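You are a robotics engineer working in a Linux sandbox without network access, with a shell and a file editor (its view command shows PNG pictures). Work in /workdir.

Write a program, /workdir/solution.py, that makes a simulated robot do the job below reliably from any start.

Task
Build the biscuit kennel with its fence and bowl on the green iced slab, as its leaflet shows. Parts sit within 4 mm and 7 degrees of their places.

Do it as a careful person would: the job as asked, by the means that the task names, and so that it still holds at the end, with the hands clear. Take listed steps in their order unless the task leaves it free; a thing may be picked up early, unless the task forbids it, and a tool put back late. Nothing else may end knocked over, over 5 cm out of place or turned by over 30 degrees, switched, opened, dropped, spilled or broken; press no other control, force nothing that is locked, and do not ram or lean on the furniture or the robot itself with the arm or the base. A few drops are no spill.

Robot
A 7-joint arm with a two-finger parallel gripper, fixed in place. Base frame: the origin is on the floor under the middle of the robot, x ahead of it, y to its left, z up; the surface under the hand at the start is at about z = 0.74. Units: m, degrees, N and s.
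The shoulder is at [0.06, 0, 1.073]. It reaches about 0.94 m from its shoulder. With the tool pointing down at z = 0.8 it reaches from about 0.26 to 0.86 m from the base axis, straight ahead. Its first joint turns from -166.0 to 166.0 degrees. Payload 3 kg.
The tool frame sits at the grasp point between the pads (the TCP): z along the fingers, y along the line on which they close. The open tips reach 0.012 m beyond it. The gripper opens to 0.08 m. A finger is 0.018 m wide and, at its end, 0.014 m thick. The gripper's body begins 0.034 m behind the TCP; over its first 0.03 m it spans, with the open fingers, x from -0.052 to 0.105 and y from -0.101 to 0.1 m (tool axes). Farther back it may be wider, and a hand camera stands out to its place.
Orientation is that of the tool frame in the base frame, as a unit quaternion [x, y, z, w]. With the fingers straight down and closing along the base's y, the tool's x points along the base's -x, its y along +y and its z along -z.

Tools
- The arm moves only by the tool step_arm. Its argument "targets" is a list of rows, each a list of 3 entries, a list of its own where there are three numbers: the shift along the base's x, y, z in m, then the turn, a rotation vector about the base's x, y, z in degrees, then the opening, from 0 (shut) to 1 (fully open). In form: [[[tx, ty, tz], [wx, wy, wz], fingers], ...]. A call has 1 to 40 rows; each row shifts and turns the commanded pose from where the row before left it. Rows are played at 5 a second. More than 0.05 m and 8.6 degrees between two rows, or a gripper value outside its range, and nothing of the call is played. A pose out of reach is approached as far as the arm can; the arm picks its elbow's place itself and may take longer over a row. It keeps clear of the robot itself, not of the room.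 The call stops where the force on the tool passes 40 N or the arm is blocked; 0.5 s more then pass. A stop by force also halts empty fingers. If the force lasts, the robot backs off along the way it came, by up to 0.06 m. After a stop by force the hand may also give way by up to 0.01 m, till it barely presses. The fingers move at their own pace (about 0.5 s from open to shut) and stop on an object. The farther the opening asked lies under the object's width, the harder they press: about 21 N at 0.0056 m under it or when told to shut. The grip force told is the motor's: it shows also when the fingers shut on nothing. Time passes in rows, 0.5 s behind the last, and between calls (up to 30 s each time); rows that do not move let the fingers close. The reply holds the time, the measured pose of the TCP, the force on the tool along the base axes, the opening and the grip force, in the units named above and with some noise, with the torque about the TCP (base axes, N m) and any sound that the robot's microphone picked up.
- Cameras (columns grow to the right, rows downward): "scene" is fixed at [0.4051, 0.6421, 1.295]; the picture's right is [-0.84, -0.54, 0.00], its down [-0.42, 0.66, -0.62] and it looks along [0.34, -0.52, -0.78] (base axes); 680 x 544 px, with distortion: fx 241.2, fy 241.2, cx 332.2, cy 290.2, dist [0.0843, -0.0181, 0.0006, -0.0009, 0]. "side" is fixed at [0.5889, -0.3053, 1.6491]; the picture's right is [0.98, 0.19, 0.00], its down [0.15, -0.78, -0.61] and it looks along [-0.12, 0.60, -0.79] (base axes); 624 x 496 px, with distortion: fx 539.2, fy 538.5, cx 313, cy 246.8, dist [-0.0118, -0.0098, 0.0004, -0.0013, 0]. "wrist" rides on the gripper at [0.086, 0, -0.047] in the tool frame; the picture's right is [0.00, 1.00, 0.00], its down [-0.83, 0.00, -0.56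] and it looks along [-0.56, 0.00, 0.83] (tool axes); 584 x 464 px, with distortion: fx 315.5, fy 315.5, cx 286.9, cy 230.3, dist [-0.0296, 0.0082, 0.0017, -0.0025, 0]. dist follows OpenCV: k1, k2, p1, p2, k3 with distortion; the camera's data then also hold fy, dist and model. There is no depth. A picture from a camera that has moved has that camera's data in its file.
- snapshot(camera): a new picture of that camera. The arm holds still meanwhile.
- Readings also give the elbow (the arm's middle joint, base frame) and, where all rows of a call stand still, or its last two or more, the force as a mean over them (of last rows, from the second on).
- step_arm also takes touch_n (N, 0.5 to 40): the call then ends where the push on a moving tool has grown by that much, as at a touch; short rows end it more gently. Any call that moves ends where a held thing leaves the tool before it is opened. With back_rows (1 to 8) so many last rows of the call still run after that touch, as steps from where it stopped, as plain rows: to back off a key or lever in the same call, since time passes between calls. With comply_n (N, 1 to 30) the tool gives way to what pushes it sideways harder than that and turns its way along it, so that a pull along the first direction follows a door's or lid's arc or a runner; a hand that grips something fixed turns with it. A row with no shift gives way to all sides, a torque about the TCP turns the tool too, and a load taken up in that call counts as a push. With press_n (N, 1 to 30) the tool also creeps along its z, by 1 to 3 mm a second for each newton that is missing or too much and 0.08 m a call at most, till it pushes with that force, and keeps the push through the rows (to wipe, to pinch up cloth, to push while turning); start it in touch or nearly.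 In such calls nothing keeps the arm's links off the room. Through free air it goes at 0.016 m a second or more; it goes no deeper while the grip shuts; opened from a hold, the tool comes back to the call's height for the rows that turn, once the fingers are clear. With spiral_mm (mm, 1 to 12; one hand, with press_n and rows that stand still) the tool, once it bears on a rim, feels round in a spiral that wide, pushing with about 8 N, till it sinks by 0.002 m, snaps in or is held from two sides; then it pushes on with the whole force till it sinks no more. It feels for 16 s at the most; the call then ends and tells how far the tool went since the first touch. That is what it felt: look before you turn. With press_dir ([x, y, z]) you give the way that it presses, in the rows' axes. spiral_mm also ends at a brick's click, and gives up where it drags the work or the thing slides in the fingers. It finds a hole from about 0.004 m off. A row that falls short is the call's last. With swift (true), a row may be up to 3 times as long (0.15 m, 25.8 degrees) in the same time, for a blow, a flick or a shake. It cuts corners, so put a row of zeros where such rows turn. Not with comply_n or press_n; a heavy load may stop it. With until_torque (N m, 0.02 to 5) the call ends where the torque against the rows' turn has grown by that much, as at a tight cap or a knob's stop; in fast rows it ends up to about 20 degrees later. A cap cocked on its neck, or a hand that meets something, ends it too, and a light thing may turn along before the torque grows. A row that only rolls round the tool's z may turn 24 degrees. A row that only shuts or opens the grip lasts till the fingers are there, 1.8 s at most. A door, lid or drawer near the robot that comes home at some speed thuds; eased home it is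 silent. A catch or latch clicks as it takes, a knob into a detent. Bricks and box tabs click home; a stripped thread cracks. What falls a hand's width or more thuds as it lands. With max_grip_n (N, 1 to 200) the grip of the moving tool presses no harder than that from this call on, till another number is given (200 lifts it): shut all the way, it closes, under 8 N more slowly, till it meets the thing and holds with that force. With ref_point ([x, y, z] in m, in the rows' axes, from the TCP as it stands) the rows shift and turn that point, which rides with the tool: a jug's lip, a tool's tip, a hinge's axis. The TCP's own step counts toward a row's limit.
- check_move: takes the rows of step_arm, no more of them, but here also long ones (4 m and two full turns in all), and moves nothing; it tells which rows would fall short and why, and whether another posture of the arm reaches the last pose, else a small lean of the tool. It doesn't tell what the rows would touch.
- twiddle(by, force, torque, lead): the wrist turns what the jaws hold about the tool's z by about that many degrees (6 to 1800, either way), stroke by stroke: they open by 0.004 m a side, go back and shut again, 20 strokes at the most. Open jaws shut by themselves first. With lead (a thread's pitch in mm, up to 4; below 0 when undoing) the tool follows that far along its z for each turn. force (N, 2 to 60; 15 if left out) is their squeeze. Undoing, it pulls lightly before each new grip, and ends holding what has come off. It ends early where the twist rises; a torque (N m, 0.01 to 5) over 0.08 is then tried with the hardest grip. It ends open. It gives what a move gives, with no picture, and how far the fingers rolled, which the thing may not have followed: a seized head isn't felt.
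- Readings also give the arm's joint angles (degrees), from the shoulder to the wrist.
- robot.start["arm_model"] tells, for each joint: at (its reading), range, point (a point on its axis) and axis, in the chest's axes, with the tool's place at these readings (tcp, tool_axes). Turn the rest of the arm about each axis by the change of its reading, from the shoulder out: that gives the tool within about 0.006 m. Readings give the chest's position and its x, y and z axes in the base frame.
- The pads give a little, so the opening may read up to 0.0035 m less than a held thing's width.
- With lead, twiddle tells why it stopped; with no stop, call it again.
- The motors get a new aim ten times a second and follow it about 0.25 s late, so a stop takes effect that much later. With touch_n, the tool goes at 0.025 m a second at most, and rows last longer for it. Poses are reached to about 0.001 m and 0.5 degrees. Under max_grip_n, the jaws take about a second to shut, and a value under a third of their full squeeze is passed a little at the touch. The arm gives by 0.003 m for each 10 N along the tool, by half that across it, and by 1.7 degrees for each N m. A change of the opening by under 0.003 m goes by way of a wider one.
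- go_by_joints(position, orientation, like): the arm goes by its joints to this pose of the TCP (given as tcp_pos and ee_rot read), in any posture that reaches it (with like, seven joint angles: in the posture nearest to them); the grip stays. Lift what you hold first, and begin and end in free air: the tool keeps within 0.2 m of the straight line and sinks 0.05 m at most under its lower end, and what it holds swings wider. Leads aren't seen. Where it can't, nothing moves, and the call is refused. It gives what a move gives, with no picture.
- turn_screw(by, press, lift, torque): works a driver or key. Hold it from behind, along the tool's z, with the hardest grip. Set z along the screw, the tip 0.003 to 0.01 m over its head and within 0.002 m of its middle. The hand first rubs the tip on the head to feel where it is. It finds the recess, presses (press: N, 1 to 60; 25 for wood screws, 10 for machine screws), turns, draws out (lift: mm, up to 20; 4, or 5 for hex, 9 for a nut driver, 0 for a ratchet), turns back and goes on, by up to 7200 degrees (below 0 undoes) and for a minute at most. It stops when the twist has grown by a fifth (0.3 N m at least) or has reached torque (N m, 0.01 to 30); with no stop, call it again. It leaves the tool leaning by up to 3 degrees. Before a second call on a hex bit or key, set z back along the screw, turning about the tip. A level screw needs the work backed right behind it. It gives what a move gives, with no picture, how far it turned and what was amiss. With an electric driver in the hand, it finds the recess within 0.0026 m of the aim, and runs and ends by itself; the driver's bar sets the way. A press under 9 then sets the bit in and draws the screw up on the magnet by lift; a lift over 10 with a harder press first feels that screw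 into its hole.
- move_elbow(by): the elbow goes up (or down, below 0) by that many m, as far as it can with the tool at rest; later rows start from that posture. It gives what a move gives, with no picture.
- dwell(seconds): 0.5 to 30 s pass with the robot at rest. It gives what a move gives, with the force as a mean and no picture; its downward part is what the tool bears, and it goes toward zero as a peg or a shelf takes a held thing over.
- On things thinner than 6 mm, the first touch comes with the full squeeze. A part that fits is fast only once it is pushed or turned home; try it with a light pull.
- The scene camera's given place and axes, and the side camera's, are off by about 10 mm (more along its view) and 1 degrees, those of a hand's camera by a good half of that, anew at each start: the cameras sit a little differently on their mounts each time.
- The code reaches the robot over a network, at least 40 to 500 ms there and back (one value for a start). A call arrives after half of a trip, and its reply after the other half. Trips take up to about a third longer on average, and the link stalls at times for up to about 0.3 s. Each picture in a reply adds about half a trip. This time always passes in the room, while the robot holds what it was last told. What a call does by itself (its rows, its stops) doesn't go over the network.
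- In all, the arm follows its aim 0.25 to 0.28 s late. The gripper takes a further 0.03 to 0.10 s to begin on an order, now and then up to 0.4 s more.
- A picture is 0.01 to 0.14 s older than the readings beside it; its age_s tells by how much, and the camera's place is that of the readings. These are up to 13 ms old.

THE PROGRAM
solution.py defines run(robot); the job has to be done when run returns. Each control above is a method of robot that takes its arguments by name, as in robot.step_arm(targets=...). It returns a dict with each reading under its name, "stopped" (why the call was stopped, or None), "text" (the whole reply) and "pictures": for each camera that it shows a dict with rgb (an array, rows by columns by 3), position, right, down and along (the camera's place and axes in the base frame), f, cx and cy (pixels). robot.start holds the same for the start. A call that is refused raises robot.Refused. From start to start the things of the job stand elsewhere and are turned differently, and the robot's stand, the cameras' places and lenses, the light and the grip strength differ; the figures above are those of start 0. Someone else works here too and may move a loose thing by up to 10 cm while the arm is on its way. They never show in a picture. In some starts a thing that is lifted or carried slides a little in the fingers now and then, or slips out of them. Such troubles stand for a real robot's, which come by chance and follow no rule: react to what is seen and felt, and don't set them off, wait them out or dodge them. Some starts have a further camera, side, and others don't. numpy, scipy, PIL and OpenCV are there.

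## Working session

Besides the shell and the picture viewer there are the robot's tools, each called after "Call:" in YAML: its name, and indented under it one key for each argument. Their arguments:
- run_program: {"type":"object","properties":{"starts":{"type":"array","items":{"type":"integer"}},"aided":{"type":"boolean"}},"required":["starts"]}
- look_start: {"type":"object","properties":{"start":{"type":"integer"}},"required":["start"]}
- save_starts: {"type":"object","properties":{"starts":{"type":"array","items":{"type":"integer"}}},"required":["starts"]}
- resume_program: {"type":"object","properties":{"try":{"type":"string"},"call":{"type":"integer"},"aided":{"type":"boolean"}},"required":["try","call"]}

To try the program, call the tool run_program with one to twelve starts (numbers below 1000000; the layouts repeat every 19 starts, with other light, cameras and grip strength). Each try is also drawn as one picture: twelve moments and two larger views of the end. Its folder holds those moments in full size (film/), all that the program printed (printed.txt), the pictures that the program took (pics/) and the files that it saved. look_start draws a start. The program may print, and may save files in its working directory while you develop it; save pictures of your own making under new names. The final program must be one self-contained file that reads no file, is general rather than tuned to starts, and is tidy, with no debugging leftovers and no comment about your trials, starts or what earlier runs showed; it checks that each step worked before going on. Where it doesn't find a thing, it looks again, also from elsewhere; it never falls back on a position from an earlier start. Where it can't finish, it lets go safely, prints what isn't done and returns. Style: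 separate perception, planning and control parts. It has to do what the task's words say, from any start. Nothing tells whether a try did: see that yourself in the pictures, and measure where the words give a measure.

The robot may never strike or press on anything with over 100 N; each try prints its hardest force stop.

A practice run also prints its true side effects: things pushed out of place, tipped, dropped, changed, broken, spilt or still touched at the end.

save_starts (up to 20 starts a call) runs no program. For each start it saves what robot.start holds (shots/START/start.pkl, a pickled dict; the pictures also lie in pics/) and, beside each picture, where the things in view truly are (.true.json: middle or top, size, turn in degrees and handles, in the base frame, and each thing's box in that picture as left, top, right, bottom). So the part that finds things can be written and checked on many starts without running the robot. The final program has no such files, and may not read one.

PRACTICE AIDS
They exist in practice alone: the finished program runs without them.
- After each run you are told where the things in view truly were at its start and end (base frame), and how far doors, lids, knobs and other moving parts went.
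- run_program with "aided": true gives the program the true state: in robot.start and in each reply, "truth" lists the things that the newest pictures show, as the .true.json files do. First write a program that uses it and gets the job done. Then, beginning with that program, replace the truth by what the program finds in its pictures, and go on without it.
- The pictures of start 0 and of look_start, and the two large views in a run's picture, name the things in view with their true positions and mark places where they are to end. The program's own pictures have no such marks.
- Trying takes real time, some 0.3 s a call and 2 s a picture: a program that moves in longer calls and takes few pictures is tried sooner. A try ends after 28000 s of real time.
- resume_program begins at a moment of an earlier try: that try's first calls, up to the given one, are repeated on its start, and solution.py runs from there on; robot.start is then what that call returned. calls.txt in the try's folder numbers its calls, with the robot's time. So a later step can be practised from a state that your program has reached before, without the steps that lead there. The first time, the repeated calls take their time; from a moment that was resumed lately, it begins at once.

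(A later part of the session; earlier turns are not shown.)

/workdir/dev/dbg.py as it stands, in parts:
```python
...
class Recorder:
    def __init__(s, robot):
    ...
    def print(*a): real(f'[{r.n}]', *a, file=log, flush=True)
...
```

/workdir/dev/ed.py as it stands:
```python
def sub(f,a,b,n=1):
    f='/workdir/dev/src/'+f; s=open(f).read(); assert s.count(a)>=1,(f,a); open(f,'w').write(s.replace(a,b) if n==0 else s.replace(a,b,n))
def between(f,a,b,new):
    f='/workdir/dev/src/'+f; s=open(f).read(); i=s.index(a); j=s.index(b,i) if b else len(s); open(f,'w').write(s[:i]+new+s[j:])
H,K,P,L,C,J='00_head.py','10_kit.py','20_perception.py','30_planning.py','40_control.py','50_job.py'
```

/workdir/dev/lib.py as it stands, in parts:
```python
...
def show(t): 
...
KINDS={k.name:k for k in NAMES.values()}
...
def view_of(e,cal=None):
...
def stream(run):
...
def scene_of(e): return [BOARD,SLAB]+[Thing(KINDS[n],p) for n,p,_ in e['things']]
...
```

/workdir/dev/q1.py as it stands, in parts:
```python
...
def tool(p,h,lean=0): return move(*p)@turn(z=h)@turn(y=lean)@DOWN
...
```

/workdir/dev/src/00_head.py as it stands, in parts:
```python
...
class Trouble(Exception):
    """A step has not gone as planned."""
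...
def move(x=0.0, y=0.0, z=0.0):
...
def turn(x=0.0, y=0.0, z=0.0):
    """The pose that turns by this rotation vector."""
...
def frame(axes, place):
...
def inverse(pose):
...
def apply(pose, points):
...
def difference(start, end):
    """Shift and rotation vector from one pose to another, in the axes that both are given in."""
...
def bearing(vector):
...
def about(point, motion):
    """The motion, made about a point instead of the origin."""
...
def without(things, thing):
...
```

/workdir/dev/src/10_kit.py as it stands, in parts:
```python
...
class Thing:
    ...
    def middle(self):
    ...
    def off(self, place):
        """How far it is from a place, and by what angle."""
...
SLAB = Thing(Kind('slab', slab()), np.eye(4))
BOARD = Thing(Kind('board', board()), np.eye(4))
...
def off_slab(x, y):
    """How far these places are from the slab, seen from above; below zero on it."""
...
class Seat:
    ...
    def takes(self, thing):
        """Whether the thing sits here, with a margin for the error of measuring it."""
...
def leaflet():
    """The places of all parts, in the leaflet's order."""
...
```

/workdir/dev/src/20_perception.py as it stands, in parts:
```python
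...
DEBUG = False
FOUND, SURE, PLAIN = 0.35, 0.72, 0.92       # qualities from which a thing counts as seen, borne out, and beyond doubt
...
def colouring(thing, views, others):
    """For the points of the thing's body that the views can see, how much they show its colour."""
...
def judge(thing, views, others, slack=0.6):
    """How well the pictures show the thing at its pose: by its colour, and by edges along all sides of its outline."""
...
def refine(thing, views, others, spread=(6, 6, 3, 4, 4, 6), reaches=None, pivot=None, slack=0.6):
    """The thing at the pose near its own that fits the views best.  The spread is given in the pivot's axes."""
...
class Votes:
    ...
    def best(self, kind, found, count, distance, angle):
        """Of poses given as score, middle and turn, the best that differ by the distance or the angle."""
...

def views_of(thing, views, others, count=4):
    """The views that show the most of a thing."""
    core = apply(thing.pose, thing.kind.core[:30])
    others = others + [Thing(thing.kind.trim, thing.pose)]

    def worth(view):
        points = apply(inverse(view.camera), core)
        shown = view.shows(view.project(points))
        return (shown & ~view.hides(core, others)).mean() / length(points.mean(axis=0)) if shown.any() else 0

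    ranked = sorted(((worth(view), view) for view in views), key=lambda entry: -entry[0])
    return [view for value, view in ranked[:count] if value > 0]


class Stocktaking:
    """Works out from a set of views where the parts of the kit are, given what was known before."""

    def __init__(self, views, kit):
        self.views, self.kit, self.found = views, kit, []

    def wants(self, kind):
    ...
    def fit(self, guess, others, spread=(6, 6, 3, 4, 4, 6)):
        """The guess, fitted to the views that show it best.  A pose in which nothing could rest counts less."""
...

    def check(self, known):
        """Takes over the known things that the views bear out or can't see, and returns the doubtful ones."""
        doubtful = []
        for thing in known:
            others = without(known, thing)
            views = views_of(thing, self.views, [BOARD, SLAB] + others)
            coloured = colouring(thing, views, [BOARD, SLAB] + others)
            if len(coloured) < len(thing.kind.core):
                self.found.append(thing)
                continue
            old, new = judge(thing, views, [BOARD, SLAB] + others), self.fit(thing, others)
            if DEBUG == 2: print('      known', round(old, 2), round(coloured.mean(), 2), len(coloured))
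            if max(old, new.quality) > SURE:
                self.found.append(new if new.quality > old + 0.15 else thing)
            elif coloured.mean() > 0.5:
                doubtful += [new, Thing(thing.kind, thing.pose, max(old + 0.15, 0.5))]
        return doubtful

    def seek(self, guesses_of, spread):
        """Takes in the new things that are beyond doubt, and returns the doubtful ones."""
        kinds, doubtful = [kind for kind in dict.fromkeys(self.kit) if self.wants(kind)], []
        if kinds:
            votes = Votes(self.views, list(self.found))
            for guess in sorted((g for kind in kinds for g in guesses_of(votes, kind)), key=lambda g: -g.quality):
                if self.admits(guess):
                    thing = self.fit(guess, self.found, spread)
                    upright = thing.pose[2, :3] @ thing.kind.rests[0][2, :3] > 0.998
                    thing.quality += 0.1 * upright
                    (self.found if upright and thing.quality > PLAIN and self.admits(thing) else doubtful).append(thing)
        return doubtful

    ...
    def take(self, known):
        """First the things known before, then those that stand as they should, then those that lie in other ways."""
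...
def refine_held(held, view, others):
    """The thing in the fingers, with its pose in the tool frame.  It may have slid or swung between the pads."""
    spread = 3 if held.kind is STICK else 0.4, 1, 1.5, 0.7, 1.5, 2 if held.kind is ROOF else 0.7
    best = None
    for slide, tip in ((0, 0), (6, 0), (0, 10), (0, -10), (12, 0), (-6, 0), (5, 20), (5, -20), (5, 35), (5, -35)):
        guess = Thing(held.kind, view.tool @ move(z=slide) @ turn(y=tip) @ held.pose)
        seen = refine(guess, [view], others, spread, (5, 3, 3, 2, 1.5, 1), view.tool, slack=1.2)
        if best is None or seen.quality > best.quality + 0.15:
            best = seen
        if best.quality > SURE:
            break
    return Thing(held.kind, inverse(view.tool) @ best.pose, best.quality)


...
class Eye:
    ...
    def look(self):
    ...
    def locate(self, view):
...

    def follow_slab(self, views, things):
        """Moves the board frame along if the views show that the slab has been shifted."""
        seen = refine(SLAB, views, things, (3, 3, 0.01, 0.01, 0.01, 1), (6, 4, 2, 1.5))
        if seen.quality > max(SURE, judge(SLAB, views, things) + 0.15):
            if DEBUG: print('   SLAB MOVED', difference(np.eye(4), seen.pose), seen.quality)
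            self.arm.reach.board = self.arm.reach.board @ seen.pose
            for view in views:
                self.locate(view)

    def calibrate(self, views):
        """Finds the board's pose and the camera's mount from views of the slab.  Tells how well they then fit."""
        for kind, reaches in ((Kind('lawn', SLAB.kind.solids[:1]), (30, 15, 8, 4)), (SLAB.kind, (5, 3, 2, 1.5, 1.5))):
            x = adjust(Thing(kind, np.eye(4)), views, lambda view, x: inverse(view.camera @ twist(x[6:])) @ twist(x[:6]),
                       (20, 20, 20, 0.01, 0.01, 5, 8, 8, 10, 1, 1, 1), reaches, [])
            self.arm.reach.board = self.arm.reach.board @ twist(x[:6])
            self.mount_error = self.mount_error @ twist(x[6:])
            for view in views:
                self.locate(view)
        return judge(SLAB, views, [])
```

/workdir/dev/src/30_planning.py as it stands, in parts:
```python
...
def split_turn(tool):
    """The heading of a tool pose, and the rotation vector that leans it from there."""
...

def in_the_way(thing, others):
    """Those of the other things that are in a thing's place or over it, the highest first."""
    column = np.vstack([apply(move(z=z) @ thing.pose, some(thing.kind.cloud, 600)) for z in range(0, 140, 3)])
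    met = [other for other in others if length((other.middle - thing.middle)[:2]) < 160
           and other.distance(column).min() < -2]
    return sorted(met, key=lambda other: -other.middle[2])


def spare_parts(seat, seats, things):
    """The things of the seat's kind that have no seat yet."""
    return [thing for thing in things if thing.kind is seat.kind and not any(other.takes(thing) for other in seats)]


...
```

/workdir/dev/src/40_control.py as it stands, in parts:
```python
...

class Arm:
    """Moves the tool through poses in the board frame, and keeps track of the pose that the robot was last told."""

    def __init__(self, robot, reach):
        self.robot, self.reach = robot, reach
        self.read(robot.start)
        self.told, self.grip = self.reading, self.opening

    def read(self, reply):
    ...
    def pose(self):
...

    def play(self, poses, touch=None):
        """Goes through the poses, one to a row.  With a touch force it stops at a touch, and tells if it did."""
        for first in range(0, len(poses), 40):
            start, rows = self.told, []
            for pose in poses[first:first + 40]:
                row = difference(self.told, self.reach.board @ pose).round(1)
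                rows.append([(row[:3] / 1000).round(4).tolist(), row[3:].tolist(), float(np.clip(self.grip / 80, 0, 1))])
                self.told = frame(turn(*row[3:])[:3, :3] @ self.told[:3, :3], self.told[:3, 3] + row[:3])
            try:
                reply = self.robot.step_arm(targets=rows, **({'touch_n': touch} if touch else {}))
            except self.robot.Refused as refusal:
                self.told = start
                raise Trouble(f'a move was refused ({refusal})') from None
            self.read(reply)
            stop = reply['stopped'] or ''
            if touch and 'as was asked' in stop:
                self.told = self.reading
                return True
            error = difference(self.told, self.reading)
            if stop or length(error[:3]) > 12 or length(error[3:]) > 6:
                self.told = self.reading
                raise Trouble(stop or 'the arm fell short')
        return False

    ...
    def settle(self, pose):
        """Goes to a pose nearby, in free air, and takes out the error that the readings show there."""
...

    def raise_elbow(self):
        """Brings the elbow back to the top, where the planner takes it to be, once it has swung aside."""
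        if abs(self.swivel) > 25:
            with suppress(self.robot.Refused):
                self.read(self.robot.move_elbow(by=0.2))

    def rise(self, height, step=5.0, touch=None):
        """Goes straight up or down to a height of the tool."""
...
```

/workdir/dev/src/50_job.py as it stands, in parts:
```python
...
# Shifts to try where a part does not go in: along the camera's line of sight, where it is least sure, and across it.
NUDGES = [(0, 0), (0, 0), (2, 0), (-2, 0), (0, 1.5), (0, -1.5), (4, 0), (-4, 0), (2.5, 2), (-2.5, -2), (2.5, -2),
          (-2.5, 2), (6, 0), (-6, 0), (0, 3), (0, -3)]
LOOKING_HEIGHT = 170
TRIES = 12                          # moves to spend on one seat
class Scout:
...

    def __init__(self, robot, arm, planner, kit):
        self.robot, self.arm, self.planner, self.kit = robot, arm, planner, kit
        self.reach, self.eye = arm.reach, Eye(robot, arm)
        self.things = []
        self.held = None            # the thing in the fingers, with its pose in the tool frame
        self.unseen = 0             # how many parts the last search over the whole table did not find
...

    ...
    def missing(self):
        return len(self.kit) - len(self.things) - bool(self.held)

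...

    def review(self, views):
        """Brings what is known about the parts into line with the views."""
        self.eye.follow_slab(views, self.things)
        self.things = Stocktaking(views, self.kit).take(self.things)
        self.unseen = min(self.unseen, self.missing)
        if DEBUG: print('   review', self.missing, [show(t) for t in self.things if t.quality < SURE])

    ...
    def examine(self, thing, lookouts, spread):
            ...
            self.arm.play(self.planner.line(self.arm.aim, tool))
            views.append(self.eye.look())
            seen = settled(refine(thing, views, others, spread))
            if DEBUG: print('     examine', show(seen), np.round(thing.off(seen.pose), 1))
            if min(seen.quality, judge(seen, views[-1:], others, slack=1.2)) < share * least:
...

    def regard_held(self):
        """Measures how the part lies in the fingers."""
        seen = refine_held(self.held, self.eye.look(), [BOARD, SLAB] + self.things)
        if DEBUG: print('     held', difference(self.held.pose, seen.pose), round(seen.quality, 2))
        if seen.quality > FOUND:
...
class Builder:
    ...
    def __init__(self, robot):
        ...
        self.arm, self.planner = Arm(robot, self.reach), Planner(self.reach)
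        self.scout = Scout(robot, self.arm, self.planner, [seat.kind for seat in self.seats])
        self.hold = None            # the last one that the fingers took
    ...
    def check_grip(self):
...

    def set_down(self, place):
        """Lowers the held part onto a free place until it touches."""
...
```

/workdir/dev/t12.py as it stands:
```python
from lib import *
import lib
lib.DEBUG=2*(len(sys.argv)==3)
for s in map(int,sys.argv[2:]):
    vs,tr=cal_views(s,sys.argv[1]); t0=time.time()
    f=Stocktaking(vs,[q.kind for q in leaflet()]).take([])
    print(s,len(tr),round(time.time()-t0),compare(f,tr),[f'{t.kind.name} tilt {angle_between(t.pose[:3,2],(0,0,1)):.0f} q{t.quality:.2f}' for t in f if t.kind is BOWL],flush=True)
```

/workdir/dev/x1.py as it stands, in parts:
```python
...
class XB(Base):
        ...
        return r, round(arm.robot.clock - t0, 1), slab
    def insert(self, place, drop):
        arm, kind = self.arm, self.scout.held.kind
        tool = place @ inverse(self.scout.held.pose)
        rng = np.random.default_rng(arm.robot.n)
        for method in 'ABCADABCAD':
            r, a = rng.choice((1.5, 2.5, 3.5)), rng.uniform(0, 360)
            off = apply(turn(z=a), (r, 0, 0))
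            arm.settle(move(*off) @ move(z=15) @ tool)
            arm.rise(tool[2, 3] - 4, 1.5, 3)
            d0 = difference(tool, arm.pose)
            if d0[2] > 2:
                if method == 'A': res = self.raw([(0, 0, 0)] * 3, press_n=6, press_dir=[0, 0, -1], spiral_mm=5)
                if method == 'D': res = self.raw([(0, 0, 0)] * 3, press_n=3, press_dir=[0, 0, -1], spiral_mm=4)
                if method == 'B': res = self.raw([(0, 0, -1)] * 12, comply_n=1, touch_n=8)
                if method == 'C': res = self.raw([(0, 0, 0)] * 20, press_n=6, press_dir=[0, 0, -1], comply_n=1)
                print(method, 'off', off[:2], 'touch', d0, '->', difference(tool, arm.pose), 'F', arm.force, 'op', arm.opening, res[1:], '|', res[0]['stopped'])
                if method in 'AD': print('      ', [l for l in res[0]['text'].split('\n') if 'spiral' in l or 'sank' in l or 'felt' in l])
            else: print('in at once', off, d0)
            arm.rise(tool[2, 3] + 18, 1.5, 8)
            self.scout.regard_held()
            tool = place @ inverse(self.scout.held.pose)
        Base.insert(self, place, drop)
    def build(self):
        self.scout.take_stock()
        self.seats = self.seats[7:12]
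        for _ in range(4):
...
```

```bash
cd /workdir; grep -v "examine\|held" runs/014_start60/log.txt | cut -c1-260
```

```text
[52]    review 0 ['ridge stick [273.5 -25.3  13.7] yaw 180.0 tilt 90.0 q 0.59']
[52] bowl: bowl to seat cost 4.5 from [ 148.1 -135.     9.5] w 32 h 75 lean 0 post [277.  20. -21.] h 90 lean 0 post [134.  38. -19.]
[63]      gripped 30.700000000000003 [-0.3  0.1  1. ] [-0.2  0.5  0.9  0.1 -0.1 -0. ]
[72] A off [-1.2 -3.3] touch [-0.3 -2.2  4.3 -0.5  0.1  0.1] -> [ 2.7  1.7  0.1  0.1  0.  -0.3] F [-3.   1.5  4.8] op 30.700000000000003 (17.4, [(array([607., 325., 763.]), -46.0)]) | None
[72]        []
[79] in at once [3.1 1.5 0. ] [4.  1.2 0.2 0.  0.  0.1]
[85] C off [-3.4  0.6] touch [-3.7  0.2  6.4 -0.2  0.1  0.1] -> [-4.9  1.   6.   0.2  0.   0.1] F [-0.6 -1.4  5.6] op 30.700000000000003 (4.9, [(array([607., 323., 763.]), -46.0)]) | None
[93] A off [ 1.5 -2. ] touch [ 1.8 -1.4  5.3  0.   0.2 -0.2] -> [ 2.4  5.3  0.1  0.  -0.   0.1] F [-3.  -0.1  5.5] op 30.700000000000003 (17.4, [(array([609., 327., 763.]), -46.0)]) | None
[93]        []
[112] B off [ 0.6 -2.4] touch [ 1.1 -2.6  5.8  0.   0.3  0.1] -> [ 0.5 -1.7  5.7  0.   0.3  0.1] F [0.2 0.5 1. ] op 30.700000000000003 (2.1, [(array([607., 326., 763.]), -47.0)]) | stopped in row 7: the force on the tool changed by as much as was asked; the co
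[118] C off [-3.4 -0.6] touch [-2.9 -0.6  6.1  0.2 -0.1  0.1] -> [-2.9 -0.2  5.6  0.1  0.4  0.1] F [ 0.1 -0.6  5.1] op 30.700000000000003 (4.9, [(array([607., 326., 763.]), -47.0)]) | None
[132] D off [0.2 1.5] touch [ 0.2  1.   3.1 -0.1 -0.1  0.1] -> [ 0.4  0.8 -0.1  0.4 -0.1  0.1] F [1.6 2.4 3. ] op 30.700000000000003 (18.0, [(array([607., 326., 763.]), -48.0)]) | None
[132]        []
[139]      touch (0, 0) 0.2 [-0.8 -0.3  0.2 -0.2  0.1  0.1]
[145]    seated [2.1 0. ]
[145] post 1: post to seat cost 3.1 from [   3.5 -180.    16.3] w 14 h 120 lean 8 post [368.  18. -49.] h 90 lean 8 post [199.  41. -18.]
[155]      gripped 12.7 [-0.4 -0.   0.7] [-0.3  1.5  0.4 -0.1 -0.3 -0.2]
[170] B off [-2.9 -2. ] touch [-3.1 -1.2  9.2  0.1  0.1  0.1] -> [-2.8 -0.8  0.  -0.2 -0.2  0.1] F [-0.4 -1.1  5. ] op 13.0 (3.2, [(array([605., 325., 763.]), -48.0)]) | None
[178] C off [-0.1 -1.5] touch [-0.9 -1.9 10.7 -0.3 -0.1  0.3] -> [-2.6 -1.5 -0.2 -0.4 -0.2  0.3] F [0.7 0.6 6.8] op 13.0 (4.8, [(array([605., 324., 763.]), -48.0)]) | None
[207] B off [-1.5 -0.2] touch [-2.   0.2  9.2 -0.2  0.3  0.1] -> [-1.7  0.2  7.6 -0.2  0.2  0.1] F [-0.4 -0.6  0.3] op 13.0 (1.9, [(array([606., 324., 763.]), -48.0)]) | stopped in row 6: the force on the tool changed by as much as was asked; the commanded pos
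[214] C off [2.7 2.2] touch [ 3.   3.1 11.6  0.  -0.1  0.1] -> [ 3.3  2.9 11.1  0.1 -0.3  0.1] F [-0.6  0.5  5.5] op 13.0 (4.9, [(array([606., 324., 763.]), -48.0)]) | None
[227] D off [ 0.1 -2.5] touch [-0.  -1.6  9.1  0.1 -0.2  0.1] -> [ 0.3 -3.   0.5  0.3 -0.  -0.3] F [0.3 1.8 2.8] op 13.0 (19.0, [(array([606., 321., 763.]), -47.0)]) | None
[227]        []
[234]      touch (0, 0) 10.5 [-0.4 -0.8 10.5 -0.1  0.1 -0.2]
[235]      touch (0, 0) 9.4 [ 0.3 -1.1  9.4 -0.1  0.1 -0.2]
[236]      touch (0, 0) 9.7 [ 0.1 -0.7  9.7 -0.1  0.1 -0.2]
[243]      touch (0, 0) 10.9 [-0.7  0.1 10.9 -0.1 -0.  -0.2]
[244]      touch (0, 0) 9.6 [ 0.8 -0.6  9.6 -0.1 -0.  -0.2]
[245]      touch (0, 0) 9.9 [ 1.  -0.   9.9 -0.1 -0.  -0.2]
[249]      touch (2, 0) 11.1 [ 0.   0.5 11.1 -0.1 -0.1  0.3]
[250]      touch (2, 0) 11.3 [-0.5 -0.5 11.3 -0.1 -0.1  0.3]
[253]      touch (-2, 0) 9.0 [ 0.1  0.4  9.  -0.1 -0.  -0.3]
[254]      touch (-2, 0) 9.0 [-0.2  0.4  9.  -0.1 -0.  -0.2]
[258]      touch (0, 1.5) 11.1 [ 0.1  0.3 11.1 -0.1 -0.  -0.3]
[259]      touch (0, 1.5) 10.1 [-0.1  0.3 10.1 -0.1 -0.  -0.3]
[260]      touch (0, 1.5) 9.6 [ 0.1 -0.1  9.6 -0.1 -0.  -0.3]
[267]      touch (0, -1.5) 10.9 [-1.1  1.1 10.9 -0.2  0.  -0.3]
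[268]      touch (0, -1.5) 9.5 [-0.5 -0.1  9.5 -0.2  0.  -0.3]
[269]      touch (0, -1.5) 8.6 [-0.5 -0.   8.6 -0.2  0.  -0.2]
[270]      touch (0, -1.5) 0.2 [ 0.4  0.1  0.2 -0.2  0.  -0.3]
[276]    seated [2.2 0. ]
[276] post 2: post to seat cost 3.0 from [  41.3 -190.1   16.2] w 14 h 90 lean 8 post [354.  21. -26.] h 75 lean 8 post [168.  45. -11.]
[287]      gripped 12.9 [-0.1 -0.4  0. ] [ 0.3 -0.1  0.9 -0.2  0.   0.2]
[301] B off [-1.4  2.1] touch [-1.   2.8 11.1 -0.1 -0.2  0.2] -> [-1.   2.8 11.  -0.1 -0.1  0.2] F [-0.4 -0.4  0.6] op 12.9 (1.8, [(array([608., 323., 763.]), -47.0)]) | stopped in row 6: the force on the tool changed by as much as was asked; the commanded pos
[306] C off [-1.4 -0.6] touch [-0.9 -0.1 10.4  0.2  0.2  0.1] -> [ 0.1 -1.1  0.1 -0.  -0.4  0.2] F [-1.   1.   6.8] op 12.9 (4.8, [(array([608., 323., 763.]), -47.0)]) | None
[325] in at once [ 1.  -1.1  0. ] [ 0.7 -0.7  0.3 -0.  -0.1 -0.2]
[331] B off [ 1.9 -1.6] touch [ 2.  -2.3 10.1 -0.   0.1  0.1] -> [ 2.  -1.8  0.  -0.1 -0.   0.1] F [-0.8 -1.   4.9] op 12.9 (3.2, [(array([608., 323., 763.]), -47.0)]) | None
[337] C off [ 2.5 -0.5] touch [ 2.2 -0.1  9.9 -0.1 -0.1  0.1] -> [ 1.7 -1.1 -0.1 -0.  -0.1  0.3] F [-0.1 -1.4  6.7] op 12.9 (4.8, [(array([608., 322., 763.]), -47.0)]) | None
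[357]      touch (0, 0) 11.0 [-0.3 -0.6 11.  -0.2  0.   0.1]
[358]      touch (0, 0) 10.2 [ 0.5 -0.2 10.2 -0.2  0.   0.1]
[359]      touch (0, 0) 9.3 [ 0.5 -0.7  9.3 -0.2  0.   0.1]
[360]      touch (0, 0) 8.8 [ 0.6 -0.9  8.8 -0.2  0.   0.1]
[367]      touch (0, 0) 11.0 [ 0.2  0.8 11.  -0.1 -0.2 -0. ]
[368]      touch (0, 0) 10.8 [ 0.1  1.2 10.8 -0.1 -0.2 -0. ]
[372]      touch (2, 0) 11.3 [-0.4 -0.7 11.3 -0.1  0.4 -0. ]
[373]      touch (2, 0) 11.1 [-0.2 -0.5 11.1 -0.1  0.4 -0. ]
[378]      touch (-2, 0) 8.7 [ 0.5  0.1  8.7 -0.2 -0.3  0.1]
[379]      touch (-2, 0) 0.6 [-1.   0.   0.6 -0.2 -0.3  0.1]
[385]    seated [0.7 0. ]
[385] post 3: post to seat cost 3.3 from [-172.9   92.    24.8] w 14 h 178 lean 8 post [152.  36. -90.] h 90 lean 8 post [178.  26. -26.]
[395]      gripped 12.6 [-0.1 -0.  -0.6] [ 0.2  0.3 -0.2  0.   0.3 -0.2]
[412] B off [-3.4  1. ] touch [-2.6  2.2 11.3  0.1  0.1 -0.2] -> [-2.5  2.4 11.3  0.1  0.1 -0.2] F [-1.  -0.8  0.8] op 12.7 (1.9, [(array([606., 325., 763.]), -47.0)]) | stopped in row 6: the force on the tool changed by as much as was asked; the commanded pos
[419] C off [-2.2 -2.7] touch [-0.9 -2.5  9.5  0.1 -0.  -0.2] -> [-0.7 -2.2  0.1  0.2 -0.1 -0.2] F [-0.3  0.1  5.3] op 12.7 (4.8, [(array([606., 325., 763.]), -47.0)]) | None
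[447] B off [-1.4 -0.6] touch [-0.8 -0.7  9.7 -0.1  0.  -0. ] -> [-0.1 -1.2  8.1 -0.2  0.1 -0. ] F [ 0.  -1.8 -0.3] op 12.7 (1.7, [(array([606., 324., 763.]), -47.0)]) | stopped in row 5: the force on the tool changed by as much as was asked; the commanded pos
[455] C off [1.1 2.2] touch [ 1.6  3.9 11.3 -0.2  0.2  0.1] -> [ 1.6  3.9 10.8  0.1 -0.1 -0. ] F [ 0.8 -0.1  5.3] op 12.7 (4.8, [(array([606., 325., 763.]), -47.0)]) | None
[474]      touch (0, 0) 11.5 [ 0.1  0.4 11.5  0.1 -0.1 -0.1]
[475]      touch (0, 0) 11.4 [ 0.3  0.6 11.4  0.1 -0.1 -0.1]
[482]      touch (0, 0) 11.5 [ 0.   0.4 11.5  0.  -0.  -0. ]
[483]      touch (0, 0) 11.5 [ 0.6  0.3 11.5  0.  -0.  -0. ]
[487]      touch (2, 0) 11.3 [ 0.3 -0.1 11.3 -0.1 -0.   0.5]
[488]      touch (2, 0) 11.3 [-0.1 -0.5 11.3 -0.1 -0.   0.5]
[491]      touch (-2, 0) 10.6 [-0.3 -0.  10.6  0.3  0.2 -0. ]
[492]      touch (-2, 0) 9.9 [-0.9 -0.   9.9  0.3  0.2 -0. ]
[498]      touch (0, 1.5) 11.4 [ 0.4  0.5 11.4 -0.1 -0.1 -0.1]
[499]      touch (0, 1.5) 11.2 [ 1.2 -0.1 11.2 -0.1 -0.1 -0.1]
[504]      touch (0, -1.5) 11.5 [ 0.1  0.6 11.5 -0.1 -0.1 -0.1]
[505]      touch (0, -1.5) 11.4 [ 0.3  0.6 11.4 -0.1 -0.1 -0.1]
[511]      touch (4, 0) 11.4 [ 0.8  0.1 11.4 -0.1 -0.1 -0.1]
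[512]      touch (4, 0) 11.4 [-0.3 -0.2 11.4 -0.1 -0.1 -0.1]
[516]      touch (-4, 0) 9.3 [-0.5  0.1  9.3 -0.1 -0.1 -0.1]
[517]      touch (-4, 0) 8.0 [-0.6  0.4  8.  -0.1 -0.1 -0.1]
[518]      touch (-4, 0) 0.4 [ 0.2 -0.2  0.4 -0.1  0.  -0. ]
[524]    seated [2.9 0. ]
[525] Not done: post 4.
[525] END ['post 4'] clock 1060.1 calls 525 cpu 98
```

```bash
cd /workdir/dev; cat > t35.py <<'EOF'
from lib import *
prev=None
for e in stream('014_start60'):
    if e['call']!='step_arm': continue
    r=e['reply']; a=e['args']
    if prev is not None:
        d=np.sum([x[0] for x in a['targets']],axis=0)*1000
        print(e['n'], 'F before',prev['reply']['wrist_force'],'asked',d,'went',(np.array(r['tcp_pos'])-prev['reply']['tcp_pos'])*1000, r['stopped'] and r['stopped'][:20]); prev=None
    if 'press_n' in a and 'spiral_mm' not in a:
        prev=e
        if e['n']==178: print(r['text'])
EOF
python t35.py; cd ..; for s in 57 60 63 65 66 69 70 71 72 73 74 75; do awk '/ to seat| PARK /{name=$2" "$3} /touch \(/{c[name]++} END{for(k in c) if(c[k]>1) printf "%s=%d ", k, c[k]; print ""}' runs/013_start$s/log.txt; done
```

```text
86 F before [-1.4, -0.6, 5.6] asked [ 0.  0. 12.] went [-0.4 -0.8  8.3] None
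119 F before [-0.3, -0.5, 5.1] asked [ 0.   0.  12.4] went [-0.4  0.   9.6] None
clock: 428.8
tcp_pos: [0.577, 0.2552, 0.8032]
ee_rot: [-0.383, 0.922, -0.027, -0.06]
wrist_force: [0.9, -0.1, 6.8]
mean force: [-0.59, 0.43, 4.23]
wrist_torque: [0.0, 0.0, 0.01]
opening: 0.013
grip_force: 43.2
joint angles: [21.7, 32.1, 5.0, 115.1, -8.1, 40.2, -12.4]
elbow: [0.2775, 0.0957, 1.298]
joints allow a turn about the tool's z of: [170.0, -230.0]
chest position: [-0.0001, -0.0001, 1.0729]
chest axes: [[1.0, 0.0, 0.0001], [0.0, 1.0, 0.0001], [-0.0001, -0.0001, 1.0]]
179 F before [0.9, -0.1, 6.8] asked [ 0.   0.  18.2] went [-0.4 -0.5 15. ] None
215 F before [-0.1, 0.8, 5.5] asked [0.  0.  6.9] went [ 0.  -1.7  3. ] None
307 F before [0.0, 1.4, 6.8] asked [ 0.   0.  17.9] went [-0.9 -1.6 15.6] None
338 F before [-1.1, -0.9, 6.7] asked [ 0.   0.  18.1] went [-1.1 -0.3 15.2] None
420 F before [-0.1, 0.3, 5.3] asked [ 0.   0.  17.9] went [-1.3  0.2 13.3] None
456 F before [0.5, -0.7, 5.3] asked [0.  0.  7.2] went [-0.8 -0.2  4.6] None
bowl: bowl=2 post 2:=2 right wall:=2 post 4:=2 
back gable:=2 bowl: bowl=2 post 2:=30 post 3:=10 post 4:=12 
post 1:=2 post 2:=2 post 3:=2 right roof:=2 
bowl: bowl=3 post 3:=2 post 4:=6 
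post 1:=3 post 3:=4 
post 1:=4 post 2:=2 
ridge stick:=2 left wall:=2 side rail:=2 bowl: bowl=2 post 1:=2 post 3:=3 post 4:=3 
side rail:=2 bowl: bowl=2 post 2:=2 post 4:=3 
bowl: bowl=2 post 2:=2 post 3:=2 
side rail:=2 post 3:=2 
post 3:=2 right wall:=3 post 4:=4 
post 1:=2 post 2:=2 
```

```bash
cd /workdir/dev; cat > t36.py <<'EOF'
from lib import *
run=sys.argv[1]; k=0
for e in stream(run):
    if e['call']!='snapshot' or not ('move_part' in e['tag']): continue
    k+=1
    if k%int(sys.argv[2]): continue
    v=view_of(e); others=[Thing(KINDS[n],p) for n,p,_ in e['things']]
    if e['held']: others.append(Thing(KINDS[e['held'][0]], v.tool@e['held'][1]))
    t0=time.time(); seen=refine(SLAB,[v],others,(3,3,.01,.01,.01,1),(6,4,2,1.5)); old=judge(SLAB,[v],others)
    tr=[(np.round(apply(inverse(e['board']),np.array(t['centre'])*1000)[:2]-(0,55),1),t['yaw']+45) for t in e['reply']['truth'] if 'slab' in t['name']]
    print(e['n'],e['tag'][-2],e['held'] and e['held'][0],(seen.middle-SLAB.middle)[:2],round(bearing(seen.pose[:3,0]),2),'q',round(old,2),round(seen.quality,2),tr,round(time.time()-t0,1))
EOF
python t36.py 014_start60 2; echo; python t36.py 013_start72 2
```

```text
74 regard_held bowl [2.81 2.47] -0.86 q 0.17 1.03 [(array([2.6, 2.2]), -1.0)] 0.5
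87 regard_held bowl [2.83 2.61] -0.85 q 0.17 1.11 [(array([2.6, 2.2]), -1.0)] 0.4
103 regard_held bowl [1.23 3.27] -0.28 q 0.13 0.35 [(array([1.9, 5.8]), -2.0)] 0.5
114 regard_held bowl [0.42 2.04] -0.44 q 0.23 0.35 [(array([0.5, 4.4]), -2.0)] 0.5
128 regard_held bowl [0.62 3.04] -2.02 q 0.22 1.05 [(array([0.5, 3. ]), -2.0)] 0.7
143 examine None [-0.01  0.38] -0.23 q 0.27 0.27 [(array([-0.9,  2.9]), -3.0)] 0.9
158 regard_held post [-0.73 -0.57] -0.61 q 0.21 0.29 [(array([-0.9,  2.9]), -3.0)] 0.4
172 regard_held post [0.4  0.23] -1.14 q 0.18 0.39 [(array([0.5, 1.5]), -3.0)] 0.4
188 regard_held post [1.11 0.36] -1.3 q 0.19 0.39 [(array([1.2, 0.8]), -3.0)] 0.3
201 regard_held post [1.37 0.9 ] -1.05 q 0.17 0.38 [(array([1.2, 2.2]), -3.0)] 0.2
216 regard_held post [1.42 1.41] -1.2 q 0.2 0.43 [(array([1.2, 2.2]), -3.0)] 0.2
229 regard_held post [ 1.6 -0.6] -0.98 q 0.25 0.37 [(array([3.3, 0.1]), -2.0)] 0.2
261 regard_held post [ 1.38 -0.49] -1.34 q 0.31 0.45 [(array([2.6, 0.8]), -2.0)] 0.2
276 examine None [2.  0.2] -0.51 q 0.25 0.37 [(array([4. , 2.2]), -2.0)] 0.2
298 regard_held post [2.2 1.9] -0.6 q 0.22 0.67 [(array([3.3, 3. ]), -2.0)] 0.2
308 regard_held post [1.81 1.57] -0.6 q 0.27 0.68 [(array([3.3, 3. ]), -2.0)] 0.2
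323 regard_held post [1.84 2.44] -0.36 q 0.15 0.63 [(array([2.6, 3.7]), -2.0)] 0.2
333 regard_held post [2.7  1.23] -0.5 q 0.21 0.57 [(array([4. , 2.2]), -2.0)] 0.1
347 regard_held post [1.78 0.58] -0.39 q 0.2 0.49 [(array([3.3, 3. ]), -2.0)] 0.2
361 regard_held post [1.41 0.5 ] -0.34 q 0.31 0.61 [(array([3.3, 3. ]), -2.0)] 0.2
385 examine None [2.03 3.6 ] -1.83 q 0.24 1.05 [(array([1.9, 3. ]), -2.0)] 0.3
406 regard_held post [0.95 3.12] -1.81 q 0.31 1.09 [(array([0.5, 3. ]), -2.0)] 0.3
421 regard_held post [0.13 1.93] -1.8 q 0.32 0.84 [(array([0.5, 1.5]), -3.0)] 0.2
434 regard_held post [-0.45  3.79] -1.74 q 0.15 1.03 [(array([-0.2,  3.7]), -2.0)] 0.2
449 regard_held post [0.85 3.06] -1.87 q 0.27 1.11 [(array([0.5, 3. ]), -2.0)] 0.2
465 regard_held post [-0.37  3.73] -1.67 q 0.14 1.0 [(array([-0.2,  3.7]), -2.0)] 0.2
476 regard_held post [-1.46  1.43] -1.72 q 0.19 0.61 [(array([-0.9,  1.5]), -3.0)] 0.3
522 examine None [-0.05  0.36] -1.12 q 0.29 0.47 [(array([0.5, 1.5]), -3.0)] 0.3

67 examine None [0.25 0.06] 0.01 q 1.03 1.05 [(array([-0.1, -0.8]), 0.0)] 0.4
80 regard_held doorway gable [ 0.19 -0.34] 0.06 q 0.88 0.9 [(array([-0.1, -0.8]), 0.0)] 0.3
89 examine None [ 0.08 -0.2 ] 0.04 q 0.95 0.92 [(array([-0.1, -0.8]), 0.0)] 0.3
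110 examine None [ 0.12 -0.29] -0.0 q 0.78 0.81 [(array([-0.1, -0.8]), 0.0)] 0.4
124 regard_held side wall [-0.5   0.15] -0.07 q 0.85 0.85 [(array([-0.1, -0.8]), 0.0)] 0.3
134 examine None [-0.66 -0.4 ] -0.11 q 0.68 0.77 [(array([-0.1, -0.8]), 0.0)] 0.4
154 examine None [-0.43  0.06] 0.03 q 0.91 0.96 [(array([-0.1, -0.8]), 0.0)] 0.5
169 regard_held roof [-0.06  0.12] 0.04 q 0.9 0.88 [(array([-0.1, -0.8]), 0.0)] 0.4
177 examine None [-0.25 -0.01] -0.07 q 0.93 0.9 [(array([-0.1, -0.8]), 0.0)] 0.3
197 examine None [0.17 0.02] -0.04 q 0.94 0.91 [(array([-0.1, -0.8]), 0.0)] 0.4
210 regard_held bowl [-0.1  -0.47] 0.13 q 1.01 1.05 [(array([-0.1, -0.8]), 0.0)] 0.5
219 examine None [ 0.11 -0.15] 0.02 q 0.96 0.88 [(array([-0.1, -0.8]), 0.0)] 0.5
241 examine None [-0.45 -0.11] 0.06 q 1.07 1.11 [(array([-0.1, -0.8]), 0.0)] 0.4
257 regard_held post [-0.19 -0.29] 0.18 q 0.98 0.95 [(array([-0.1, -0.8]), 0.0)] 0.3
267 examine None [0.05 0.07] 0.05 q 0.91 0.91 [(array([-0.1, -0.8]), 0.0)] 0.4
290 examine None [-0.31 -0.19] 0.22 q 1.03 1.08 [(array([-0.1, -0.8]), 0.0)] 0.6
306 regard_held post [0.16 0.21] 0.03 q 0.83 0.87 [(array([-0.1, -0.8]), 0.0)] 0.2
316 examine None [0.31 0.29] 0.1 q 0.92 1.02 [(array([-0.1, -0.8]), 0.0)] 0.2
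337 examine None [0.07 0.26] 0.08 q 0.92 0.95 [(array([-0.1, -0.8]), 0.0)] 0.2
354 regard_held rail [-0.16  0.31] -0.06 q 0.88 0.93 [(array([-0.1, -0.8]), 0.0)] 0.4
362 examine None [-0.22  0.48] 0.12 q 1.02 1.07 [(array([-0.1, -0.8]), 0.0)] 0.4
```

```bash
cd /workdir/dev; cat > t36.py <<'EOF'
from lib import *
run=sys.argv[1]; k=0
for e in stream(run):
    if e['call']!='snapshot' or not ('move_part' in e['tag']): continue
    k+=1
    if k%int(sys.argv[2]): continue
    v=view_of(e); others=[Thing(KINDS[n],p) for n,p,_ in e['things']]
    if e['held']: others.append(Thing(KINDS[e['held'][0]], v.tool@e['held'][1]))
    t0=time.time(); old=judge(SLAB,[v],others); out=''
    for spread,reaches,a in (((5,5,.01,.01,.01,3),(12,8,6,4,2,1.5),0),((8,8,.01,.01,.01,5),(10,10,6,6,4,4,2,1.5),0),((5,5,.01,.01,.01,3),(6,4,2,1.5),-2)):
        seen=refine(Thing(SLAB.kind,about(SLAB.middle,turn(z=a))),[v],others,spread,reaches)
        out+=f' | {(seen.middle-SLAB.middle)[:2].round(1)} {bearing(seen.pose[:3,0]):.1f} q {seen.quality:.2f}'
    print(e['n'],e['tag'][-2],round(old,2),out,round(time.time()-t0,1))
EOF
python t36.py 014_start60 2
```

```text
74 regard_held 0.17  | [2.8 2.5] -0.9 q 1.03 | [2.8 2.5] -0.9 q 1.03 | [2.8 2.5] -0.9 q 1.03 0.9
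87 regard_held 0.17  | [2.9 2.7] -0.9 q 1.11 | [2.9 2.7] -0.9 q 1.11 | [2.9 2.7] -0.9 q 1.11 0.8
103 regard_held 0.13  | [2.  5.8] -1.5 q 1.02 | [2.  5.8] -1.5 q 1.01 | [2.  5.8] -1.5 q 1.02 0.8
114 regard_held 0.23  | [1.2 4.9] -1.8 q 1.01 | [1.2 4.9] -1.8 q 1.02 | [1.2 4.9] -1.8 q 1.01 0.8
128 regard_held 0.22  | [0.6 3.2] -2.2 q 1.07 | [0.6 3.2] -2.2 q 1.08 | [0.6 3.2] -2.2 q 1.08 0.6
143 examine 0.27  | [-0.6  3.4] -3.0 q 1.08 | [-0.6  3.4] -3.0 q 1.08 | [-0.6  3.4] -3.0 q 1.08 0.7
158 regard_held 0.21  | [-0.5  3. ] -2.9 q 0.80 | [-0.5  3. ] -3.0 q 0.81 | [-0.6  3. ] -3.0 q 0.80 0.6
172 regard_held 0.18  | [0.3 2. ] -2.8 q 0.93 | [0.3 2.1] -2.9 q 0.93 | [0.3 2.1] -2.9 q 0.93 0.6
188 regard_held 0.19  | [0.9 1.5] -2.7 q 0.88 | [0.9 1.6] -2.7 q 0.88 | [0.9 1.6] -2.7 q 0.88 0.6
201 regard_held 0.17  | [1.3 2.3] -2.5 q 0.89 | [1.3 2.3] -2.5 q 0.90 | [1.3 2.3] -2.5 q 0.90 0.7
216 regard_held 0.2  | [1.4 2.6] -2.4 q 0.89 | [1.4 2.6] -2.4 q 0.90 | [1.4 2.6] -2.4 q 0.90 0.8
229 regard_held 0.25  | [3.3 0.2] -2.3 q 0.92 | [3.3 0.2] -2.3 q 0.92 | [3.3 0.2] -2.3 q 0.92 0.7
261 regard_held 0.31  | [2.6 1.1] -2.3 q 0.87 | [2.6 1.1] -2.3 q 0.86 | [2.6 1.1] -2.3 q 0.86 0.6
276 examine 0.25  | [3.7 2.5] -1.8 q 0.87 | [3.7 2.6] -1.9 q 0.87 | [3.7 2.5] -1.9 q 0.87 0.6
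298 regard_held 0.22  | [3.2 3.6] -1.7 q 1.05 | [3.2 3.6] -1.7 q 1.06 | [3.6 2.2] -2.1 q 0.65 0.5
308 regard_held 0.27  | [3.  3.5] -1.8 q 1.03 | [3.1 3.6] -1.8 q 1.03 | [3.4 2.5] -2.1 q 0.75 0.6
323 regard_held 0.15  | [3.  4.4] -1.6 q 1.08 | [3.  4.6] -1.6 q 1.10 | [3.4 3. ] -1.9 q 0.64 0.5
333 regard_held 0.21  | [4.  3.4] -1.7 q 1.07 | [4.  3.5] -1.7 q 1.08 | [4.4 2. ] -2.1 q 0.67 0.5
347 regard_held 0.2  | [3.5 3.6] -1.8 q 1.09 | [3.5 3.7] -1.8 q 1.07 | [3.5 3.3] -1.9 q 0.98 0.5
361 regard_held 0.31  | [3.2 3.5] -1.9 q 1.11 | [3.2 3.5] -1.9 q 1.11 | [ 2.  -1.2] -0.9 q 0.43 0.4
385 examine 0.24  | [2.  3.8] -2.0 q 1.07 | [2.  3.8] -2.0 q 1.07 | [2.  3.8] -2.0 q 1.08 0.6
406 regard_held 0.31  | [1.2 3.5] -2.0 q 1.15 | [1.2 3.5] -2.0 q 1.14 | [1.2 3.5] -2.0 q 1.15 0.5
421 regard_held 0.32  | [0.5 2.4] -2.4 q 1.11 | [0.5 2.5] -2.4 q 1.11 | [0.5 2.5] -2.4 q 1.11 0.5
434 regard_held 0.15  | [-0.3  4.1] -1.9 q 1.08 | [-0.3  4.2] -2.0 q 1.08 | [-0.3  4.2] -2.0 q 1.07 0.5
449 regard_held 0.27  | [1.1 3.4] -2.1 q 1.17 | [1.1 3.4] -2.1 q 1.17 | [1.1 3.4] -2.1 q 1.18 0.6
465 regard_held 0.14  | [-0.1  4.2] -1.9 q 1.06 | [-0.1  4.2] -1.9 q 1.09 | [-0.1  4.2] -1.9 q 1.08 0.6
476 regard_held 0.19  | [-1.1  2.3] -2.5 q 1.03 | [-1.1  2.3] -2.6 q 1.03 | [-1.1  2.3] -2.6 q 1.04 0.7
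522 examine 0.29  | [0.5 2.3] -2.5 q 1.07 | [0.5 2.3] -2.6 q 1.08 | [0.5 2.3] -2.5 q 1.07 0.6
```

```bash
cd /workdir/dev; cp -r src src_v2; cat > e7.py <<'EOF'
from ed import *
# ---- slab tracking
between(P,"    def follow_slab(self, views, things):","    def calibrate",'''    def follow_slab(self, views, things):
        """Moves the board frame along if the views show that the slab has been shifted.  Returns the shift."""
        before = judge(SLAB, views, things)
        if before > PLAIN:
            return np.eye(4)
        seen = refine(SLAB, views, things, (5, 5, 0.01, 0.01, 0.01, 3), (12, 8, 6, 4, 2, 1.5))
        if seen.quality < max(SURE, before + 0.2):
            return np.eye(4)
        if DEBUG: print('   SLAB MOVED', difference(np.eye(4), seen.pose), before, seen.quality)
        self.arm.reach.board = self.arm.reach.board @ seen.pose
        for view in views:
            self.locate(view)
        return seen.pose

''')
sub(J,'''    def review(self, views):
        """Brings what is known about the parts into line with the views."""
        self.eye.follow_slab(views, self.things)
        self.things = Stocktaking(views, self.kit).take(self.things)
''','''    def follow_slab(self, views):
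        """The slab slides easily.  What is on it goes with it, and the other things stay behind."""
        if any(off_slab(*view.tool[:2, 3]) < 60 for view in views):
            held = [Thing(self.held.kind, views[-1].tool @ self.held.pose)] if self.held else []
            shift = self.eye.follow_slab(views, self.things + held)
            for thing in self.things:
                if off_slab(*thing.middle[:2]) > 0:
                    thing.pose = inverse(shift) @ thing.pose

    def review(self, views):
        """Brings what is known about the parts into line with the views."""
        self.follow_slab(views)
        self.things = Stocktaking(views, self.seats).take(self.things)
''')
sub(J,'''            views.append(self.eye.look())
            seen = settled''','''            views.append(self.eye.look())
            self.follow_slab(views)
            seen = settled''')
sub(J,'''        seen = refine_held(self.held, self.eye.look(), [BOARD, SLAB] + self.things)
''','''        view = self.eye.look()
        self.follow_slab([view])
        seen = refine_held(self.held, view, [BOARD, SLAB] + self.things)
''')
sub(J,'''    def __init__(self, robot, arm, planner, kit):
        self.robot, self.arm, self.planner, self.kit = robot, arm, planner, kit''','''    def __init__(self, robot, arm, planner, seats):
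        self.robot, self.arm, self.planner, self.seats = robot, arm, planner, seats''')
sub(J,"len(self.kit)","len(self.seats)")
sub(J,"[seat.kind for seat in self.seats])","self.seats)")
# ---- stocktaking of seated parts
sub(P,'''    def __init__(self, views, kit):
        self.views, self.kit, self.found = views, kit, []
''','''    def __init__(self, views, seats):
        self.views, self.seats, self.kit, self.found = views, seats, [seat.kind for seat in seats], []
''')
between(P,"    def check(self, known):","    def seek(",'''    def check(self, known):
        """Takes over the known things that the views bear out or can't see, and returns the doubtful ones.

        A seated part has been measured from close by, so it takes plain evidence to overturn that.  One that lies
        under other seated parts hardly shows, and is borne out by them.
        """
        seated = [thing for seat in self.seats[::-1] for thing in known if seat.takes(thing)]
        doubtful = []
        for thing in seated + [thing for thing in known if thing not in seated]:
            others = [BOARD, SLAB] + without(known, thing)
            views = views_of(thing, self.views, others)
            coloured = colouring(thing, views, others)
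            if len(coloured) < len(thing.kind.core):
                self.found.append(thing)
                continue
            old = judge(thing, views, others, slack=1.2 if thing in seated else 0.6)
            new = self.fit(thing, without(known, thing))
            if DEBUG == 2: print('      known', round(old, 2), round(coloured.mean(), 2), len(coloured))
            if thing in seated and (old > FOUND or in_the_way(thing, [t for t in self.found if t in seated])):
                self.found.append(new if new.quality > max(PLAIN, old + 0.3) else thing)
            elif max(old, new.quality) > SURE:
                self.found.append(new if new.quality > old + 0.15 else thing)
            elif coloured.mean() > 0.5:
                doubtful += [new, Thing(thing.kind, thing.pose, max(old + 0.15, 0.5))]
        return doubtful

''')
s=open('/workdir/dev/src/'+L).read(); i=s.index("def in_the_way"); j=s.index("def spare_parts"); blk=s[i:j]
sub(L,blk,''); sub(P,"def views_of(",blk+"def views_of(")
sub(P,"seen.quality > best.quality + 0.15","seen.quality > best.quality + 0.25")
# ---- insertion
sub(C,'''    def play(self, poses, touch=None):
        """Goes through the poses, one to a row.  With a touch force it stops at a touch, and tells if it did."""
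        for first in range(0, len(poses), 40):
            start, rows = self.told, []
            for pose in poses[first:first + 40]:
                row = difference(self.told, self.reach.board @ pose).round(1)
                rows.append([(row[:3] / 1000).round(4).tolist(), row[3:].tolist(), float(np.clip(self.grip / 80, 0, 1))])
                self.told = frame(turn(*row[3:])[:3, :3] @ self.told[:3, :3], self.told[:3, 3] + row[:3])
            try:
                reply = self.robot.step_arm(targets=rows, **({'touch_n': touch} if touch else {}))
            except self.robot.Refused as refusal:
                self.told = start
                raise Trouble(f'a move was refused ({refusal})') from None
            self.read(reply)
            stop = reply['stopped'] or ''
            if touch and 'as was asked' in stop:
''','''    def send(self, rows, **options):
        """Plays rows of a shift and a turn each, in the base frame.  Returns why the robot stopped early, if it did."""
        share = float(np.clip(self.grip / 80, 0, 1))
        targets = [[(row[:3] / 1000).round(4).tolist(), row[3:].tolist(), share] for row in rows]
        try:
            reply = self.robot.step_arm(targets=targets, **options)
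        except self.robot.Refused as refusal:
            raise Trouble(f'a move was refused ({refusal})') from None
        self.read(reply)
        return reply['stopped'] or ''

    def play(self, poses, touch=None):
        """Goes through the poses, one to a row.  With a touch force it stops at a touch, and tells if it did."""
        for first in range(0, len(poses), 40):
            told, rows = self.told, []
            for pose in poses[first:first + 40]:
                rows.append(difference(told, self.reach.board @ pose).round(1))
                told = frame(turn(*rows[-1][3:])[:3, :3] @ told[:3, :3], told[:3, 3] + rows[-1][:3])
            stop, self.told = self.send(rows, **({'touch_n': touch} if touch else {})), told
            if touch and 'as was asked' in stop:
''')
sub(C,'''    def raise_elbow(self):''','''    def press(self, force):
        """Presses down while giving way to the sides, so that a chamfer can lead a part in, and then eases off."""
        stop = self.send(np.zeros((18, 6)), press_n=force, press_dir=[0, 0, -1], comply_n=1)
        self.told = self.reading if stop else move(z=-GIVE * self.force[2]) @ self.reading
        if stop:
            raise Trouble(stop)
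        self.play([self.pose])

    def raise_elbow(self):''')
sub(C,"class Arm:","GIVE = 0.5                          # by how many mm the arm yields to each newton from below\n\n\nclass Arm:")
between(J,"    def insert(self, place, drop):","    def set_down",'''    def insert(self, place, drop):
        """Lowers the held part into its seat.  Where it stays on a rim, it is tried a little to the side."""
        arm, kind = self.arm, self.scout.held.kind
        height = kind.entry
        for number, nudge in enumerate(NUDGES):
            tool = place @ inverse(self.scout.held.pose)
            tool = move(*apply(turn(z=split_turn(tool)[0]), (*nudge, 0))) @ tool
            arm.settle(move(z=height) @ tool)
            arm.rise(tool[2, 3] - (0 if drop else 4), 1.5, touch=3.5)
            for _ in range(4):
                self.check_grip()
                before, height = height, arm.pose[2, 3] - tool[2, 3]
                if DEBUG: print('     touch', nudge, round(height, 1), difference(tool, arm.pose), arm.force)
                if height < 1.8:
                    return
                if height > before - 1.2:
                    break
                arm.press(6)
            height = max(height + 3, kind.entry * (number % 3 == 0))
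            arm.rise(tool[2, 3] + height, 3)
            if number % 3 == 0:
                self.scout.regard_held()
        raise Trouble(f'the {kind.name} does not go in')

''')
between(J,"NUDGES = ","LOOKING_HEIGHT",'''NUDGES = [(0, 0), (0, 0), (-2.5, 0), (2.5, 0), (0, 2.5), (0, -2.5), (0, 0), (-3, 2.5), (3, -2.5), (-3, -2.5), (3, 2.5),
          (-5, 0), (5, 0)]
''')
EOF
python e7.py; python lint.py; cat t34.py; grep -n "Stocktaking(" *.py | cut -c1-140
```

```text
undefined x top
unused ['sys', '__post_init__', '__getattr__']
attrs? ['as_rotvec', 'process_time', 'extract_stack', 'equations', 'step_arm', 'snapshot', 'as_matrix', 'flush', 'print_exc', 'move_elbow']
from lib import *
for s in sys.argv[2:]:
    sh=[]
    for e in stream(f'{sys.argv[1]}_start{s}'):
        if e['call']=='snapshot' and e['tag'][:2]==['build','search']:
            sh.append(e)
            if len(sh)==8: break
    vs=[view_of(e) for e in sh]; sc=scene_of(sh[-1]); out=[]
    for t in sc[2:]:
        oth=without(sc,t); b=views_of(t,vs,oth); c=colouring(t,b,oth); old=judge(t,b,oth); old2=judge(t,b,oth,1.2)
        new=settled(refine(t,b,oth)); d=t.off(new.pose)
        sft=[judge(Thing(t.kind,move(*m)@t.pose),b,oth,1.2) for m in ((4,0,0),(0,4,0),(0,0,4))]
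        if old<.72 or d[0]>2: out.append(f'{t.kind.name[:6]}{t.middle[:2].round().astype(int)} old {old:.2f}/{old2:.2f} c {c.mean():.2f}x{len(c)} new {new.quality:.2f} d{d[0]:.1f} sh {max(sft):.2f}')
    print(s,' | '.join(out),flush=True)
    if s in('63','71'): pickle.dump((sh,),open(f'/tmp/insp{s}.pkl','wb'))
e7.py:21:        self.things = Stocktaking(views, self.kit).take(self.things)
e7.py:34:        self.things = Stocktaking(views, self.seats).take(self.things)
t12.py:6:    f=Stocktaking(vs,[q.kind for q in leaflet()]).take([])
```

```bash
cd /workdir/dev; sed -i 's/Stocktaking(vs,\[q.kind for q in leaflet()\])/Stocktaking(vs,leaflet())/' t12.py; cat > t37.py <<'EOF'
from lib import *
seats=leaflet()
for s in sys.argv[2:]:
    sh=[]
    for e in stream(f'{sys.argv[1]}_start{s}'):
        if e['call']=='snapshot' and e['tag'][:2]==['build','search']:
            sh.append(e)
            if len(sh)==8: break
    vs=[view_of(e) for e in sh]; known=scene_of(sh[-1])[2:]
    f=Stocktaking(vs,seats).take(known)
    print(s,len(f),'slab',round(judge(SLAB,vs,known),2),[show(t) for t in f if t not in known],[q.name for q in seats if not any(map(q.takes,f))],flush=True)
EOF
python t37.py 013 57 60 63 65 66 69 > /tmp/o1 & python t37.py 013 70 71 72 73 74 75; wait; cat /tmp/o1
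```

```text
70 14 slab 0.76 ['ridge stick   at [-49.4  55.2 123.9] yaw -90.1 z [ 0.  1. -0.] q 1.47', 'bowl          at [63.3 72.3 19.2] yaw 0.4 z [-0.  0.  1.] q 0.69'] ['ridge stick']
71 14 slab 0.67 [] []
72 14 slab 0.94 [] []
73 14 slab 0.79 [] []
74 14 slab 0.86 [] []
75 14 slab 0.87 [] []
57 14 slab 0.86 [] []
60 14 slab 0.8 [] []
63 14 slab 0.87 [] []
65 14 slab 0.97 [] []
66 14 slab 0.97 [] []
69 14 slab 0.87 [] []
```

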